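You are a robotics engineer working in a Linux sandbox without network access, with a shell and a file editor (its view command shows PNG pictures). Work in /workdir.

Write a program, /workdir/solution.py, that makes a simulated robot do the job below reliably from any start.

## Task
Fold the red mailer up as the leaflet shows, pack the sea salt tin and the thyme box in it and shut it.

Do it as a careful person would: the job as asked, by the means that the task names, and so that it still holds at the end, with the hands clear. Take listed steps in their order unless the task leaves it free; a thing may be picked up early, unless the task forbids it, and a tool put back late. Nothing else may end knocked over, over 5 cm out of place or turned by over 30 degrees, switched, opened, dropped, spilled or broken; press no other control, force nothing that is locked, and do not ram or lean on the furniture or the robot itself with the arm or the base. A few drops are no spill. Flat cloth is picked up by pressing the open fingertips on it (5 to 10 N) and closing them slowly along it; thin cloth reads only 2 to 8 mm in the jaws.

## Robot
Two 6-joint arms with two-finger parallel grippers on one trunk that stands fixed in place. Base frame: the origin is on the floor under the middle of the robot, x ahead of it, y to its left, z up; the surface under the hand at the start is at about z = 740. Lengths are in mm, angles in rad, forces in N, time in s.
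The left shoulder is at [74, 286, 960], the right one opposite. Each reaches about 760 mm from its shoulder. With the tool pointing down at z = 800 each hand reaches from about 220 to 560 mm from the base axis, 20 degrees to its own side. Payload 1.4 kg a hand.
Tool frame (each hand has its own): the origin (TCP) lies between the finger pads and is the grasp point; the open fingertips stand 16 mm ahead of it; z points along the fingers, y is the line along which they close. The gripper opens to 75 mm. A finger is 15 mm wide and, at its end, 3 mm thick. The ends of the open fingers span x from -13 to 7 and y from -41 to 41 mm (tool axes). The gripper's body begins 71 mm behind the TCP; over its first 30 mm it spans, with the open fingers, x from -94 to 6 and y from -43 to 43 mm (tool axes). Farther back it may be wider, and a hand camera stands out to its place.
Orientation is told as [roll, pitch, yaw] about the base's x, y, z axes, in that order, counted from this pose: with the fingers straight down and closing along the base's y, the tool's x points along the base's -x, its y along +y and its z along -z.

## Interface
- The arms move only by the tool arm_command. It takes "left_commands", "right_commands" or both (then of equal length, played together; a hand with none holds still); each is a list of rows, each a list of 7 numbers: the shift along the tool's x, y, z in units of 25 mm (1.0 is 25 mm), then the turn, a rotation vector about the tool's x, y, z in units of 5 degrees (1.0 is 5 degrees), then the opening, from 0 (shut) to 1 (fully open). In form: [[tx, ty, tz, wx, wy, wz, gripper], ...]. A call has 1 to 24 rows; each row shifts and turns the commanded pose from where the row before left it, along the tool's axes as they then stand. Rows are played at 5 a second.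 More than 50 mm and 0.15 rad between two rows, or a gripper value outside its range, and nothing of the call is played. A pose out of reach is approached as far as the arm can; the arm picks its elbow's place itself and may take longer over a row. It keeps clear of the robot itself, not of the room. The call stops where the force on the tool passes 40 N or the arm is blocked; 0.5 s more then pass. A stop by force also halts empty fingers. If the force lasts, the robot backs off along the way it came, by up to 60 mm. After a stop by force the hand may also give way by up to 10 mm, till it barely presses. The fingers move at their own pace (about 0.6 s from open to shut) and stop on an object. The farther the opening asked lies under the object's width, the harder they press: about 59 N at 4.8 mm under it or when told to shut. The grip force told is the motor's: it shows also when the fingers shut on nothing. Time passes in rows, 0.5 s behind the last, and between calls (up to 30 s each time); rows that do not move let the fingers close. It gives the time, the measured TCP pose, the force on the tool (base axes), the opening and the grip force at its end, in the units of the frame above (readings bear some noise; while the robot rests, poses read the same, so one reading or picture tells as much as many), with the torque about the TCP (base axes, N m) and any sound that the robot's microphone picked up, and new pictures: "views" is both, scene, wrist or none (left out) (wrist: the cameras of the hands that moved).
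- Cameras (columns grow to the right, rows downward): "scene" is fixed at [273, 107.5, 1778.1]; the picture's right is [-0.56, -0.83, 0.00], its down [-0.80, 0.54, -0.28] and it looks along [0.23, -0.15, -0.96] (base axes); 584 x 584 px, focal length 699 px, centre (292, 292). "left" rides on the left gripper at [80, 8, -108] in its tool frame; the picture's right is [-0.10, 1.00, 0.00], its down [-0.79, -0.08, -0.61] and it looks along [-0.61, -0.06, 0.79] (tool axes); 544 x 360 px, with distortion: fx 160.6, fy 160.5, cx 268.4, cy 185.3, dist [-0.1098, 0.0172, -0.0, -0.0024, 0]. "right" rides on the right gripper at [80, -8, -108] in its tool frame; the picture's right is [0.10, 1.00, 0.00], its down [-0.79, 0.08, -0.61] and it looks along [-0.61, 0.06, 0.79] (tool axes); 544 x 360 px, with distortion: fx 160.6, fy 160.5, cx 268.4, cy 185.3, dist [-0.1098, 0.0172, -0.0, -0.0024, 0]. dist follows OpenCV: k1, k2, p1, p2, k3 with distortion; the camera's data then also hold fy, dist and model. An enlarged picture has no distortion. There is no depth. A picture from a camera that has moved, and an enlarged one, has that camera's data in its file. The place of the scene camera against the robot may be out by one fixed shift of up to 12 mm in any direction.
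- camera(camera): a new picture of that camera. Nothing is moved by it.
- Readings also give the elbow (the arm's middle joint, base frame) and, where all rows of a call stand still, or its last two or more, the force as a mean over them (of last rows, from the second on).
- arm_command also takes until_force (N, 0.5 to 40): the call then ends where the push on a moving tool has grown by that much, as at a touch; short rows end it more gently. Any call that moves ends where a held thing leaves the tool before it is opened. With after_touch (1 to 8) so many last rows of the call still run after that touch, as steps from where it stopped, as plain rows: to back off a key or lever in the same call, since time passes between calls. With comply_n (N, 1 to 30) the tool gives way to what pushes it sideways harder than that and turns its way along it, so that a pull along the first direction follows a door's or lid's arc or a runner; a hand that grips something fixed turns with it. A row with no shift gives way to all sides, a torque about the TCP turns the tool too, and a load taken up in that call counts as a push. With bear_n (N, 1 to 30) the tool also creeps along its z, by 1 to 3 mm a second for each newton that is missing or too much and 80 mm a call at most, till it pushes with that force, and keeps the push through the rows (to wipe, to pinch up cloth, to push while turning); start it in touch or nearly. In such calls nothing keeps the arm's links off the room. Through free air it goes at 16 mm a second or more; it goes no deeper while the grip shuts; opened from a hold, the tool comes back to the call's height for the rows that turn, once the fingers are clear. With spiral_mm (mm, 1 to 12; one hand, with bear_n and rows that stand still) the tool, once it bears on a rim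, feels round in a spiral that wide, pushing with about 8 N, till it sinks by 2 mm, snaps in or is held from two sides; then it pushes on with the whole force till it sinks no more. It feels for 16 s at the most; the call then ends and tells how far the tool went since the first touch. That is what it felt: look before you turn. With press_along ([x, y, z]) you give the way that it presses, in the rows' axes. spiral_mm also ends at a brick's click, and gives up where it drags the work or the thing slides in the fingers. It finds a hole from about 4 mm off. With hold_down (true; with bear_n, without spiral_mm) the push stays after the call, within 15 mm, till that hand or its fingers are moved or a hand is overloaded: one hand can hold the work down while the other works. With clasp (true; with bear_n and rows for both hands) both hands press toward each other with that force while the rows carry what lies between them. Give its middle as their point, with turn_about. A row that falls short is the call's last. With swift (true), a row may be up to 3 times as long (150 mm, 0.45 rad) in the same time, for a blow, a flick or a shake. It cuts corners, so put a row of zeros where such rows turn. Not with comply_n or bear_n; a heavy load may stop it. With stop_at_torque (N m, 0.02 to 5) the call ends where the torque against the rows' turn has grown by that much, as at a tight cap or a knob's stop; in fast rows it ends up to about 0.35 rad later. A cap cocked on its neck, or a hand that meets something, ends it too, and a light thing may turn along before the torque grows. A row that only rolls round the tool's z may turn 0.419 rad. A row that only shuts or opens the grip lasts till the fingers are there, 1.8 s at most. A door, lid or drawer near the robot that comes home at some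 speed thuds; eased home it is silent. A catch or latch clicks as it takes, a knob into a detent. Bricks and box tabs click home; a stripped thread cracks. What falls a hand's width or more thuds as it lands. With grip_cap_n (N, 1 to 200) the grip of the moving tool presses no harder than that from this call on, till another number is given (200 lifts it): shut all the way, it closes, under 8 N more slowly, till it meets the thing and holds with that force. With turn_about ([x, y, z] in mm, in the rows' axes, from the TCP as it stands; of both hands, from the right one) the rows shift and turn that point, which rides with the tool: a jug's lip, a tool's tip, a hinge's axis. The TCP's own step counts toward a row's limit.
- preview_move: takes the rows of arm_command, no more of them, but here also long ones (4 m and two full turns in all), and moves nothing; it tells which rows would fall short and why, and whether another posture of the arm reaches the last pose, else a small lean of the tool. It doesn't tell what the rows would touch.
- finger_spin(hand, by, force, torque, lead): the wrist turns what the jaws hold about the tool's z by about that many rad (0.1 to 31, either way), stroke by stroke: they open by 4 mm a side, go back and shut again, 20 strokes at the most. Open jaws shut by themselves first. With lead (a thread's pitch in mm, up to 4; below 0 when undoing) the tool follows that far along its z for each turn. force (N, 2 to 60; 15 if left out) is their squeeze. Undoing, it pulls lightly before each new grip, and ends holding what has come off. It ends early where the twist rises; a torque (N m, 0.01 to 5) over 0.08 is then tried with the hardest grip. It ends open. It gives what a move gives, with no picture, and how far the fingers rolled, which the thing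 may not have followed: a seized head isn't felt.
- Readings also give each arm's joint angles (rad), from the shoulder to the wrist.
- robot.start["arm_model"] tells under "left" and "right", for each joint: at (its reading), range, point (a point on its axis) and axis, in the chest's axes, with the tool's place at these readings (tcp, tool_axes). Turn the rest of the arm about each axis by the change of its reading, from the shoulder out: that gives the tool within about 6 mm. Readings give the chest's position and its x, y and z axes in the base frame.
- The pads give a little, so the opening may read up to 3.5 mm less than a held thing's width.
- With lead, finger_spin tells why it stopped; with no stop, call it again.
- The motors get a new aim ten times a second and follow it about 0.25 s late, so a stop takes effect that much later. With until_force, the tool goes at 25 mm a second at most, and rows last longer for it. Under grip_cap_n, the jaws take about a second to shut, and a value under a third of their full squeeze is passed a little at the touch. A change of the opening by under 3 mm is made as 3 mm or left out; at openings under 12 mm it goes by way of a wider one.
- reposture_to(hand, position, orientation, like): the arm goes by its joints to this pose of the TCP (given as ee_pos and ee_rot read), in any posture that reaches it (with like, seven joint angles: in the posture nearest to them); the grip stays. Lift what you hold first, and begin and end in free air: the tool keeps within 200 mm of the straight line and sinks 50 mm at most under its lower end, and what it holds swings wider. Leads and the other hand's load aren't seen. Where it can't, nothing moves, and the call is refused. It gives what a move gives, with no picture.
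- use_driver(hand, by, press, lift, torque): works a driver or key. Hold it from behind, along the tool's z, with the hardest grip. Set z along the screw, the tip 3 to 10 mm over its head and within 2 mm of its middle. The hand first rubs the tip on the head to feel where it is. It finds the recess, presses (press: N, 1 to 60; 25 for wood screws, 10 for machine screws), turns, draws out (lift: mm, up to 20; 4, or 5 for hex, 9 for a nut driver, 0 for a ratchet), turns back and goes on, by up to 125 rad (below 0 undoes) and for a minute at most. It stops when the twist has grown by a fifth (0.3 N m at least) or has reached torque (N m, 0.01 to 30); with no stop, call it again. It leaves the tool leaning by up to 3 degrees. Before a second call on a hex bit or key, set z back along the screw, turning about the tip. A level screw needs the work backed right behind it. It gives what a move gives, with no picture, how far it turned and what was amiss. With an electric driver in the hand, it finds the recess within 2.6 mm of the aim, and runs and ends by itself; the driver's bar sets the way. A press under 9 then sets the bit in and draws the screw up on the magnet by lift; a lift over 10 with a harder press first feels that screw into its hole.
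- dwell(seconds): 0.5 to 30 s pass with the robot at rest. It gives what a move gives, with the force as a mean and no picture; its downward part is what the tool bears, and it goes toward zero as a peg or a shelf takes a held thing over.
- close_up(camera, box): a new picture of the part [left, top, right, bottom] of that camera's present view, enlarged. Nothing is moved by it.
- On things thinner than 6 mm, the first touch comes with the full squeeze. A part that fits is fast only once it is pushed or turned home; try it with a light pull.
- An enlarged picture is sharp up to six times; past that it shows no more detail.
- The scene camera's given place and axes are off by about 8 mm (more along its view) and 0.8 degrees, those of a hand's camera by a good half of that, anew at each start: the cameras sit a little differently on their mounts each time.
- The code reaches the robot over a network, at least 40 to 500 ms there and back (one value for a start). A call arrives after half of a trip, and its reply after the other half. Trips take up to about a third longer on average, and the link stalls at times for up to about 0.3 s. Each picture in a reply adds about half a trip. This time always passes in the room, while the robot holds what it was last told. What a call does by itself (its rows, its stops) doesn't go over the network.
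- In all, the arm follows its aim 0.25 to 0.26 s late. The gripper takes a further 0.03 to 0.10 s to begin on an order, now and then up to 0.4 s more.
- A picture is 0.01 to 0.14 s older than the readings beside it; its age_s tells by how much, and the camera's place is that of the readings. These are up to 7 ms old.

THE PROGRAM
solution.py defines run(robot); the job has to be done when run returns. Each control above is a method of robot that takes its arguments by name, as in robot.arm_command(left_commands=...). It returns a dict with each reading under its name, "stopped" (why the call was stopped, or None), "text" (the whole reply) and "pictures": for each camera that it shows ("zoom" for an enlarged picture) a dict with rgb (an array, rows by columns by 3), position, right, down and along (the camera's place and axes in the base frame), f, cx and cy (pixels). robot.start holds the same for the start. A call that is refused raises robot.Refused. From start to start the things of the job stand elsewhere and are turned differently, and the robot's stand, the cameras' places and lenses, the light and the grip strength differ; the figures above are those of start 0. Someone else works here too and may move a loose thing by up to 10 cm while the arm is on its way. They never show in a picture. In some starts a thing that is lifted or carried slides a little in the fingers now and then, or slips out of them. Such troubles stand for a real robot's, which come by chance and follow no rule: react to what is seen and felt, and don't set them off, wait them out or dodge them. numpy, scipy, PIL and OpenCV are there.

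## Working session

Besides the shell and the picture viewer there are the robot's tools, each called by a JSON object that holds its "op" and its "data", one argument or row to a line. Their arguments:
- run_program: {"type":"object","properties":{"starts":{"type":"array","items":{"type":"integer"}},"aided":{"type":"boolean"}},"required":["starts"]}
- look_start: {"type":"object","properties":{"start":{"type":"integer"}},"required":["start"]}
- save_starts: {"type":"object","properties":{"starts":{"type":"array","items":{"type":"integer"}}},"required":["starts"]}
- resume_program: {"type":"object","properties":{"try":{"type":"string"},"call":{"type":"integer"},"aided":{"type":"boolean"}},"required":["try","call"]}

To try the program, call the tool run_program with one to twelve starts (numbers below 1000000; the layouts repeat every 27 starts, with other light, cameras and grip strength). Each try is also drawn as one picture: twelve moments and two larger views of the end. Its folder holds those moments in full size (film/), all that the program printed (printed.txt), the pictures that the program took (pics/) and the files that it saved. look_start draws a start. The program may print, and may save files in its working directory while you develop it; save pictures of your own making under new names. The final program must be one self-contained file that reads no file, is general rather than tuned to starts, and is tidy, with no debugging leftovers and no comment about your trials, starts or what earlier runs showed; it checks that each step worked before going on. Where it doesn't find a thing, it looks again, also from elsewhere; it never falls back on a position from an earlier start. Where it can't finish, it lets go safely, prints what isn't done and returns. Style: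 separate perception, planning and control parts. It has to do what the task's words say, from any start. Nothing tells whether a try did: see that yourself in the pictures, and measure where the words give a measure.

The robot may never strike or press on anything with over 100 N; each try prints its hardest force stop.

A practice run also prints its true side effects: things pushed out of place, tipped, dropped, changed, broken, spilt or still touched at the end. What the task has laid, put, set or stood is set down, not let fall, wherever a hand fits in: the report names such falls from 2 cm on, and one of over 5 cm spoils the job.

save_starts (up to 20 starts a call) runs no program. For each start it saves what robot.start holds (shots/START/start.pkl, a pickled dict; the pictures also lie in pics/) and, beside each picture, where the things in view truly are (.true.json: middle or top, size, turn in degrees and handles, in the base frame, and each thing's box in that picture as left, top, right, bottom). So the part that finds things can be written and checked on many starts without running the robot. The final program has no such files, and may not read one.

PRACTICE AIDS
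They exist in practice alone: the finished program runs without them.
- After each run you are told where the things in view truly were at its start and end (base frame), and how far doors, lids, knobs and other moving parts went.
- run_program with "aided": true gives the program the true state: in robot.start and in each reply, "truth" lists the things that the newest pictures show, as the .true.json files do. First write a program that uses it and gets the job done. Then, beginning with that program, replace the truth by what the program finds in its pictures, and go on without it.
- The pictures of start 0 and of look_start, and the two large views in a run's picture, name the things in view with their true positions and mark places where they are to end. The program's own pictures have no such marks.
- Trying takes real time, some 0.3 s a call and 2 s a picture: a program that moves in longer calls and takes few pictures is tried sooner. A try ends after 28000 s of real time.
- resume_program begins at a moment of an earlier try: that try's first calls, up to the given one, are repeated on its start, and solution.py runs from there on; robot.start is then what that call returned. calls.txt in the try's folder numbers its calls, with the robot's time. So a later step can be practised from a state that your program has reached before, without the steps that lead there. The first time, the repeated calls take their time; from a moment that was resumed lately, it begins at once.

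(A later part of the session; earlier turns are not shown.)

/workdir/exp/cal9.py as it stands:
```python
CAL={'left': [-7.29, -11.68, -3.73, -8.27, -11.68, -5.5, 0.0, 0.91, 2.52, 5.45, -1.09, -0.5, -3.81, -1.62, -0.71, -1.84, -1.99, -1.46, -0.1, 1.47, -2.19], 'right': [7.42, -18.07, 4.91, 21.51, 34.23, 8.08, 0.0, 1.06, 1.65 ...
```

```bash
cd /workdir && ls && cat mk.sh && cat src/kin.py src/blank.py
```

```text
dry.sh
exp
marks.sh
mk.sh
mont.py
off
pics
runs
shots
solution.py
src
start0
#!/bin/bash
cd /workdir; cat src/kin.py src/blank.py src/arm.py src/ctl.py exp/cal9.py exp/base2.py "$@" > solution.py; python3 -c "import ast;ast.parse(open('/workdir/solution.py').read())"
import cv2
import numpy as np
from scipy.spatial.transform import Rotation

# ---------------------------------------------------------------- geometry

X, Y, Z = np.eye(3)


def unit(v):
    v = np.asarray(v, float)
    return v / np.linalg.norm(v)


def rotvec(v):
    """Rotation matrix of a rotation vector."""
    x, y, z = v
    angle = np.sqrt(x * x + y * y + z * z)
    if angle < 1e-12:
        return np.eye(3)
    k = np.array([[0, -z, y], [z, 0, -x], [-y, x, 0]]) / angle
    return np.eye(3) + np.sin(angle) * k + (1 - np.cos(angle)) * k @ k


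def rotlog(rot):
    return Rotation.from_matrix(rot).as_rotvec()


def turn(axis, degrees):
    return rotvec(unit(axis) * np.radians(degrees))


def pose(rot=None, pos=(0, 0, 0)):
    out = np.eye(4)
    if rot is not None:
        out[:3, :3] = rot
    out[:3, 3] = pos
    return out


def inverse(p):
    return pose(p[:3, :3].T, -p[:3, :3].T @ p[:3, 3])


def apply(p, points):
    return np.asarray(points, float) @ p[:3, :3].T + p[:3, 3]


def about(point, rot):
    """The pose that turns space by rot about a point."""
    point = np.asarray(point, float)
    return pose(rot, point - rot @ point)


TOOL_DOWN = np.diag([-1.0, 1.0, -1.0])


def read_pose(reply, side):
    rot = Rotation.from_euler('xyz', reply[side + '_ee_rot']).as_matrix() @ TOOL_DOWN
    return pose(rot, reply[side + '_ee_pos'])


class Kinematics:
    """Forward and closed-form inverse kinematics of one arm."""

    USED = [0, 1, 3, 4, 5, 6]

    def __init__(self, model, chest):
        self.at = np.array(model['at'])[self.USED]
        self.range = np.array(model['range'])[self.USED]
        self.points = np.array(model['point'])[self.USED] + chest
        self.axes = np.array(model['axis'])[self.USED]
        self.tool = pose(Rotation.from_matrix(np.array(model['tool_axes']).T).as_matrix(),
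                         np.array(model['tcp']) + chest)
        upright = np.array([0, 0, 0, 0, np.pi / 2, 0])
        self.tool, self.points, self.axes = self.chain(upright)
        self.at = upright
        base, shoulder, elbow, pitch, yaw, roll = self.points
        self.base = np.array([base[0], base[1], shoulder[2]])
        self.offset = shoulder[0] - base[0]
        self.upper = np.linalg.norm(elbow - shoulder)
        self.fore = np.linalg.norm(pitch - elbow)
        self.crook = np.arctan2(pitch[0] - elbow[0], pitch[2] - elbow[2])
        self.link = yaw[2] - pitch[2]
        self.wrist = apply(inverse(self.tool), [roll[0], roll[1], yaw[2]])

    def chain(self, q):
        """Tool pose, and each joint's point and axis, at joint angles q."""
        total, points, axes = np.eye(4), [], []
        for point, axis, change in zip(self.points, self.axes, q - self.at):
            points.append(apply(total, point))
            axes.append(total[:3, :3] @ axis)
            total = total @ about(point, rotvec(unit(axis) * change))
        return total @ self.tool, np.array(points), np.array(axes)

    def forward(self, q):
        return self.chain(q)[0]

    def solve(self, tool):
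        """Joint angles for a tool pose, and the least room (rad) left to any limit."""
        wrist = apply(tool, self.wrist) - self.base
        heading = np.arctan2(wrist[1], wrist[0])
        radial = np.array([np.cos(heading), np.sin(heading), 0])
        across = np.array([-radial[1], radial[0], 0])
        along = tool[:3, 2]
        pitch = np.arctan2(along @ radial, along[2]) % (2 * np.pi)
        out = np.hypot(wrist[0], wrist[1]) - self.offset - self.link * np.sin(pitch)
        up = wrist[2] - self.link * np.cos(pitch)
        cosine = (out ** 2 + up ** 2 - self.upper ** 2 - self.fore ** 2) / (2 * self.upper * self.fore)
        bend = np.arccos(np.clip(cosine, -1, 1))
        q = np.zeros(6)
        q[0] = heading * np.sign(self.axes[0][2])
        q[1] = np.arctan2(out, up) - np.arctan2(self.fore * np.sin(bend), self.upper + self.fore * np.cos(bend))
        q[2] = bend - self.crook
        q[3] = pitch - q[1] - q[2]
        q[4] = np.pi / 2 - np.arcsin(np.clip(along @ across, -1, 1)) * np.sign(self.axes[4][0])
        rest = self.forward(q)[:3, :3].T @ tool[:3, :3]
        q[5] = np.arctan2(rest[1, 0], rest[0, 0]) * np.sign(self.axes[5][2])
        room = min((q - self.range[:, 0]).min(), (self.range[:, 1] - q).min(), bend if cosine < 1 else 1 - cosine)
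        return q, room


# ---------------------------------------------------------------- the mailer
# Mailer frame: origin under the middle of its floor, u to the right, v toward the lid, w up.

COUNTER = 740.0
BOARD = 3.0

# name: (parent, point on the crease, direction of the crease, outline), all in the flat blank.
CENTRAL = {
    'floor': (None, None, None, [(88.2, -52.5), (88.2, 52.5)]),
    'front': ('floor', (0, -52.5), (-1, 0), [(0, -101.6), (6, -103.4), (9.7, -107.3), (11, -112.5),
                                            (85, -112.5), (85, -52.5)]),
    'back': ('floor', (0, 52.5), (1, 0), [(85, 52.5), (85, 113.6)]),
    'lid': ('back', (0, 113.6), (1, 0), [(77, 113.6), (77, 215.2)]),
    'tuck': ('lid', (0, 215.2), (1, 0), [(72.1, 215.2), (72.1, 247.6), (70.5, 255.5), (66.3, 262.2),
                                        (58.4, 267.6), (50.2, 269.2)]),
}
LATERAL = {
    'outer': ('floor', (88.2, 0), (0, -1), [(88.2, -52.3), (93.3, -53.7), (149.3, -53.7), (149.3, 53.7),
                                           (93.3, 53.7), (88.2, 52.3)]),
    'top': ('outer', (149.3, 0), (0, -1), [(149.3, -49.4), (156, -49.1), (156, 49.1), (149.3, 49.4)]),
    'inner': ('top', (156, 0), (0, -1), [(156, -49.1), (214, -46.4), (214, 46.4), (156, 49.1)]),
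    'front_ear': ('front', (85, 0), (0, -1), [(85, -110.6), (107.3, -109.3), (132.6, -94.9), (132.6, -59.6),
                                             (128.8, -55.8), (85, -55.8)]),
    'back_ear': ('back', (85, 0), (0, -1), [(85, 55.8), (128.8, 55.8), (132.6, 59.6), (132.6, 94.9),
                                           (107.3, 109.3), (85, 110.6)]),
    'wing': ('lid', (77, 0), (0, -1), [(77, 116.3), (85.5, 117.4), (94.3, 121), (103.3, 127.4), (110.8, 134.6),
                                      (120, 146), (128.1, 158.4), (128.1, 189.5), (77, 208)]),
}


def all_panels():
    """Both halves of the blank; the panels of the sides are named (name, -1) and (name, 1)."""
    panels = {}
    for name, (parent, point, axis, half) in CENTRAL.items():
        outline = half + [(-u, v) for u, v in half[::-1] if u]
        panels[name] = (parent, point, axis, np.array(outline, float))
    for name, (parent, point, axis, outline) in LATERAL.items():
        for s in (-1, 1):
            panels[name, s] = (parent if parent in CENTRAL else (parent, s), (s * point[0], 0), (0, s * axis[1]),
                               np.array([(s * u, v) for u, v in outline[::s]], float))
    return panels


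PANELS = all_panels()


def panel_poses(angles):
    """For each panel the pose that takes it from the flat blank to its folded place (angles in degrees)."""
    poses = {'floor': np.eye(4)}
    for name, (parent, point, axis, _) in PANELS.items():
        if parent:
            poses[name] = poses[parent] @ about((*point, BOARD / 2), turn((*axis, 0), angles.get(name, 0)))
    return poses


def cut_edges(spacing):
    """Points on the cut edges of the flat blank: their panels, places and outward normals."""
    names, points, normals = [], [], []
    outlines = [panel[3].astype(np.float32) for panel in PANELS.values()]
    for name, panel in PANELS.items():
        for a, b in zip(panel[3], np.roll(panel[3], -1, 0)):
            count = int(np.linalg.norm(b - a) / spacing)
            normal = unit([b[1] - a[1], a[0] - b[0]])
            for k in range(count):
                point = a + (b - a) * (k + 0.5) / count
                beside = [tuple(point + normal * reach) for reach in (1, 5)]
                on_tab = abs(point[0]) > 213 and 14 < abs(point[1]) < 40
                if not on_tab and all(cv2.pointPolygonTest(o, p, False) < 0 for o in outlines for p in beside):
                    names.append(name)
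                    points.append((*point, BOARD))
                    normals.append((*normal, 0))
    return names, np.array(points), np.array(normals)
```

```bash
cd /workdir && cat src/arm.py src/ctl.py exp/base2.py
```

```text
# ---------------------------------------------------------------- model of an arm

TIP = np.array([0, 0, 16.0])
STROKE = 75.0
STIFFNESS = np.array([80, 80, 80, 10, 10, 10.0])            # N m per rad
FRICTION = np.array([0.6, 0.4, 0.48, 0.16, 0.16, 0.145])    # N m
FRICTION_SHARE = np.array([0.15, 0.176, 0.176, 0.06, 0.1, 0.1])
DROOP = np.array([0, 0.67, 0.2, 0, 0, 0])                   # mrad per N m of the arm's weight
STAND_EDGE, STAND_LEVEL, STAND_HALF = 159.0, 832.0, 38.0    # the beam that the arms stand on, with a margin


class ArmModel:
    """Where hand and camera truly are, given the motors' angles: a Gaussian belief over the arm's errors."""

    OFFSET, SAG, PLAY, BASE, MOUNT = slice(0, 6), slice(6, 12), slice(12, 18), slice(18, 21), slice(21, 27)
    MEAN = [0] * 6 + [0, 1, 2, 5, 3, 0] + [-3.8, -2, -1, -1, -1.5, -1.3] + [0] * 9
    SPREAD = [25] * 6 + [0.01, 1, 1.5, 4, 4, 1] + [1] * 6 + [5] * 3 + [6] * 3 + [7] * 3

    def __init__(self, side, start):
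        self.kin = Kinematics(start['arm_model'][side], np.array([0, 0, round(start['chest position'][2])]))
        self.errors = np.array(self.MEAN, float)
        self.covariance = np.diag(np.square(self.SPREAD))

    def torques(self, q, force=(0, 0, 0), at=TIP):
        """Joint torques from the arm's weight, and those that make the tool's point push with a force."""
        tool, points, axes = self.kin.chain(q)
        masses = np.array([0, 1.4, 1.0, 0.45, 0.4, 0.7])
        centres = np.vstack([(points[:4] + points[1:5]) / 2, points[5], apply(tool, [-40, 0, -90])])
        beyond = np.triu(np.tile(masses, (6, 1)))
        moments = (beyond @ centres - beyond.sum(1)[:, None] * points) / 1000
        weight = -9.81 * (moments[:, 1] * axes[:, 0] - moments[:, 0] * axes[:, 1])
        return weight, np.cross(axes, (apply(tool, at) - points) / 1000) @ np.asarray(force, float)

    def bend(self, load, sense, errors):
        return (errors[self.OFFSET] + errors[self.SAG] * load + errors[self.PLAY] * sense) / 1000

    def true_pose(self, motors, sense, force=(0, 0, 0), at=TIP):
        weight, push = self.torques(motors, force, at)
        q = motors + self.bend(weight - push, sense, self.errors)
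        return pose(None, self.errors[self.BASE]) @ self.kin.forward(q)

    def joints(self, tool):
        return self.kin.solve(pose(None, -self.errors[self.BASE]) @ tool)

    def order(self, q, sense, force, at):
        """The motor angles to ask for, so that the links come to rest at q and push with the force."""
        weight, push = self.torques(q, force, at)
        friction = FRICTION + FRICTION_SHARE * np.abs(weight - push)
        return (q - self.bend(weight - push, sense, self.errors) - DROOP * weight / 1000
                + (push + friction * sense) / STIFFNESS)

    def off_the_stand(self, q):
        """The tool pose at q, moved ahead as far as wrist, hand and camera need to clear the robot's stand."""
        tool, points, _ = self.kin.chain(q)
        centres = np.vstack([points[3:5], apply(tool, [(-44, 0, -85), (86, 0, -122)])])
        radii = np.array([54, 64, 74, 32.0])
        height = np.maximum(0, np.abs(centres[:, 2] - STAND_LEVEL) - STAND_HALF)
        reach = np.sqrt(np.maximum(0, radii ** 2 - height ** 2)) - 3 * np.maximum(0, height - radii)
        return pose(None, X * max(0, (STAND_EDGE + reach - centres[:, 0]).max())) @ tool


# ---------------------------------------------------------------- control

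class Blocked(Exception):
    """A move was stopped or fell short."""


def blend(a, b, share, at=TIP):
    """A pose between two others; the tool's point goes straight."""
    rot = a[:3, :3] @ rotvec(rotlog(a[:3, :3].T @ b[:3, :3]) * share)
    return pose(rot, apply(a, at) * (1 - share) + apply(b, at) * share - rot @ at)


def steps_between(a, b, length, angle):
    return int(max(np.linalg.norm(a[:3, 3] - b[:3, 3]) / length,
                   np.linalg.norm(rotlog(a[:3, :3].T @ b[:3, :3])) / angle)) + 1


def pace(a, b, count):
    """The shares of a move at which its rows end: even, but shorter as the hand comes down to the counter."""
    top, bottom = apply(a, TIP)[2] - COUNTER, apply(b, TIP)[2] - COUNTER
    shares = [0.0]
    while shares[-1] < 1 - 1e-6:
        height = top + (bottom - top) * shares[-1]
        shares.append(shares[-1] + min(1 / count, max(4, height / 4) / max(top - bottom, 1)))
    return np.array(shares[1:]) / shares[-1]


class Arm:
    """Turns true poses and forces of one hand into rows, making up for the joints' friction and softness."""

    def __init__(self, side, start):
        self.side = side
        self.model = ArmModel(side, start)
        self.rows = []
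        self.sense = np.zeros(6)
        self.force, self.at = np.zeros(3), TIP
        self.gap = STROKE
        self.read(start)
        self.restart()

    def read(self, reply):
        self.reading = read_pose(reply, self.side)
        self.motors = self.model.kin.solve(self.reading)[0]
        self.width = reply[self.side + '_finger_gap']
        self.felt = np.array(reply[self.side + '_wrist_force'])

    def restart(self):
        """Go on from the measured pose, as the robot does after a stop."""
        self.command = self.reading
        self.sense, self.trim, self.force = np.zeros(6), np.zeros(6), np.zeros(3)
        self.aim = self.pose

    @property
    def pose(self):
        return self.model.true_pose(self.motors, self.sense, self.force, self.at)

    def to(self, goal=None, gap=None, force=(0, 0, 0), at=TIP, step=30.0, rows=1):
        """Queue a straight move; gap and force change evenly along it."""
        goal = self.aim if goal is None else goal
        gap = self.gap if gap is None else gap
        force, at = np.asarray(force, float), np.asarray(at, float)
        last = self.model.joints(self.aim)[0]
        for share in pace(self.aim, goal, max(rows, steps_between(self.aim, goal, step, 0.11))):
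            q = self.model.joints(blend(self.aim, goal, share, at))[0]
            self.sense = np.clip(self.sense + (q - last) * 700, -1, 1)
            self.trim = self.trim * np.exp(-np.abs(q - last).max() / 0.3)
            last = q
            order = self.model.order(q, self.sense, self.force + (force - self.force) * share,
                                     self.at + (at - self.at) * share)
            self.queue(self.model.off_the_stand(order + self.trim), self.gap + (gap - self.gap) * share)
        self.aim, self.gap, self.force, self.at = goal, gap, force, at
        return self

    def queue(self, command, gap):
        first = self.command
        count = steps_between(first, command, 47, 0.145)
        for k in range(1, count + 1):
            following = blend(first, command, k / count)
            change = inverse(self.command) @ following
            self.rows.append([*(change[:3, 3] / 25).tolist(), *(np.degrees(rotlog(change[:3, :3])) / 5).tolist(),
                              float(np.clip(gap / STROKE, 0, 1))])
            self.command = following

    def miss(self):
        """How far the tool's working point is from its aim."""
        return apply(self.pose, self.at) - apply(self.aim, self.at)

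    def correct(self, gain=0.8):
        """Queue a row that takes up what the joints lack of the aim."""
        q = self.model.joints(self.aim)[0]
        lack = q - self.model.joints(self.pose)[0]
        turning = (lack * self.sense < 0.7 * np.abs(lack)) & (np.abs(lack) > 0.004)
        self.sense = np.where(turning, 0.85 * np.sign(lack), self.sense)
        self.trim = self.trim + lack * np.where(turning, 0.4 * gain, gain)
        return self.to(force=self.force, at=self.at)


class Rig:
    """Both arms and the link to the robot."""

    def __init__(self, robot):
        self.robot = robot
        self.arms = {-1: Arm('left', robot.start), 1: Arm('right', robot.start)}
        self.heard = ''

    def play(self, **options):
        """Send the queued rows of both arms together."""
        busy = [arm for arm in self.arms.values() if arm.rows]
        count = max((len(arm.rows) for arm in busy), default=0)
        rows = {arm.side + '_commands': arm.rows + [[0.0] * 6 + arm.rows[-1][6:]] * (count - len(arm.rows))
                for arm in busy}
        for arm in busy:
            arm.rows = []
        for k in range(0, count, 24):
            reply = self.robot.arm_command(**{name: part[k:k + 24] for name, part in rows.items()}, **options)
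            self.take(reply)
            if reply['stopped'] or 'out of reach' in reply['text']:
                for arm in busy:
                    arm.restart()
                raise Blocked(reply['stopped'] or 'a pose was out of reach')

    def take(self, reply):
        self.heard += reply['text']
        for arm in self.arms.values():
            arm.read(reply)

    def settle(self, *arms, within=1.5, tries=4):
        """Play, then correct until the hands are at their aims."""
        self.play()
        for _ in range(tries):
            off = [arm.correct() for arm in arms if np.linalg.norm(arm.miss()) > within]
            if not off:
                break
            self.play()

import pickle
np.set_printoptions(precision=2,suppress=True,linewidth=200)
def tool(tip,z,x,at=(0,0,16)):
    z=unit(z); x=unit(np.array(x,float)-z*(z@np.array(x,float))); R=np.stack([x,np.cross(z,x),z],1)
    return pose(R,np.array(tip,float)-R@np.array(at,float))
class XRig(Rig):
    def __init__(s,robot):
        s0=pickle.load(open('/workdir/shots/9/start.pkl','rb'))
        robot.start.setdefault('arm_model',s0['arm_model']); s.scene=s0['pictures']['scene']
        resumed='left_ee_pos' not in robot.start or robot.start['clock']>0
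        if resumed: robot.start.update(robot.dwell(seconds=.5))
        Rig.__init__(s,robot); s.truth={}; s.note(robot.start); s.n=0
        for a in s.arms.values(): a.model.errors[:21]=CAL[a.side]; a.restart()
        s.L,s.R=s.arms[-1],s.arms[1]; s.states={}
    def restore(s,tr,name):
        st=pickle.load(open(f'/workdir/runs/{tr}/state_{name}.pkl','rb'))
        for k,a in s.arms.items(): a.__dict__.update(st[k])
        s.truth=st['truth']
    def mark(s,name):
        s.play(); r=s.robot.dwell(seconds=.5)
        pickle.dump({k:{n:getattr(a,n) for n in('command','sense','trim','force','at','aim','gap')} for k,a in s.arms.items()}|{'truth':s.truth},open(f'state_{name}.pkl','wb')); print('MARK',name,r['clock'])
    def take(s,r):
        Rig.take(s,r)
        ex=[l for l in r['text'].split('\n') if not l.startswith(('left_','right_','chest','clock','left joints','right joints','stops so'))]
        if ex: print('  >>',[e[:200] for e in ex])
        if r['stopped']:
            for a in s.arms.values():
                if a.side in r['stopped']: print('tip',apply(a.pose,TIP).round(),'cam',apply(a.pose,[104,0,-96]).round(),'F',a.felt,'M',r[a.side+'_moment'],'q',a.motors)
    def card(s,*a,**k): pass
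    def note(s,r):
        s.fresh=set()
        for t in r.get('truth',[]): n=t['name'].replace('red mailer ',''); s.truth[n]=t; s.fresh.add(n)
    def look(s,cam='scene'):
        r=s.robot.camera(camera=cam); s.note(r); return r
    def zoom(s,c,half=200):
        p=s.scene; d=np.array(c)-p['position']; z=d@p['along']
        x=p['cx']+p['f']*(d@p['right'])/z; y=p['cy']+p['f']*(d@p['down'])/z; r=p['f']*half/z
        r=s.robot.close_up(camera='scene',box=[int(x-r),int(y-r),int(x+r),int(y+r)]); s.note(r); return r
    def M(s):
        t=s.truth['red mailer']; return pose(turn(Z,t['yaw']),[*t['centre'][:2],740])
    def angles(s,key):
        t=s.truth['red mailer']; old=getattr(s,key,{}); now={''.join(w[0] for w in k.split()):round(t['now']) for k,t in s.truth.items() if 'now' in t}
        out=' '.join('%s=%d'%(k,v) for k,v in now.items() if abs(v-old.get(k,0))>1); old.update({k:v for k,v in now.items() if abs(v-old.get(k,0))>1})
        p=[*t['centre'],t['yaw'],t['tilt']]
        if np.abs(np.subtract(p,old.get('p',0))).max()>1: out+=' @%d,%d,%d,%d,t%d'%tuple(p); old['p']=p
        setattr(s,key,old); return out
    def log(s,*a): s.rep(*a,quiet=True)
    def rep(s,t,arm=None,cam=None,quiet=False):
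        s.play()
        if cam: s.look(cam)
        else:
            s.zoom(s.M()[:3,3]+40*Z,170)
            if getattr(s,'focus',None) is not None: s.zoom(apply(s.M(),s.focus),45)
        e=''
        if arm: M=s.M(); e='m%d,%d,%d g%.0f F%d,%d,%d'%(*(M[:3,:3].T@arm.miss()).round(),arm.width,*(M[:3,:3].T@arm.felt).round())
        print(t,e,s.angles('logged'),file=open('log.txt','a'))
        if not quiet: print(t,e,s.angles('said'))
def hzoom(g,arm,P,half=40):
    s=1 if arm.side=='left' else -1
    C=arm.pose@pose(np.array([[-s*.0975,.9952,0],[-.787,-s*.077,-.612],[-.609,-s*.060,.791]]).T,[80,8*s,-108])
    c=apply(inverse(C),P); x,y=c[:2]/c[2]; r=x*x+y*y; k=1-.1098*r+.0172*r*r; x=268.4+160.6*x*k; y=185.3+160.5*y*k; h=max(20,160*half/c[2])
    r=g.robot.close_up(camera=arm.side,box=[int(max(0,x-1.5*h)),int(max(0,y-h)),int(min(544,x+1.5*h)),int(min(360,y+h))]); g.note(r); return r
```

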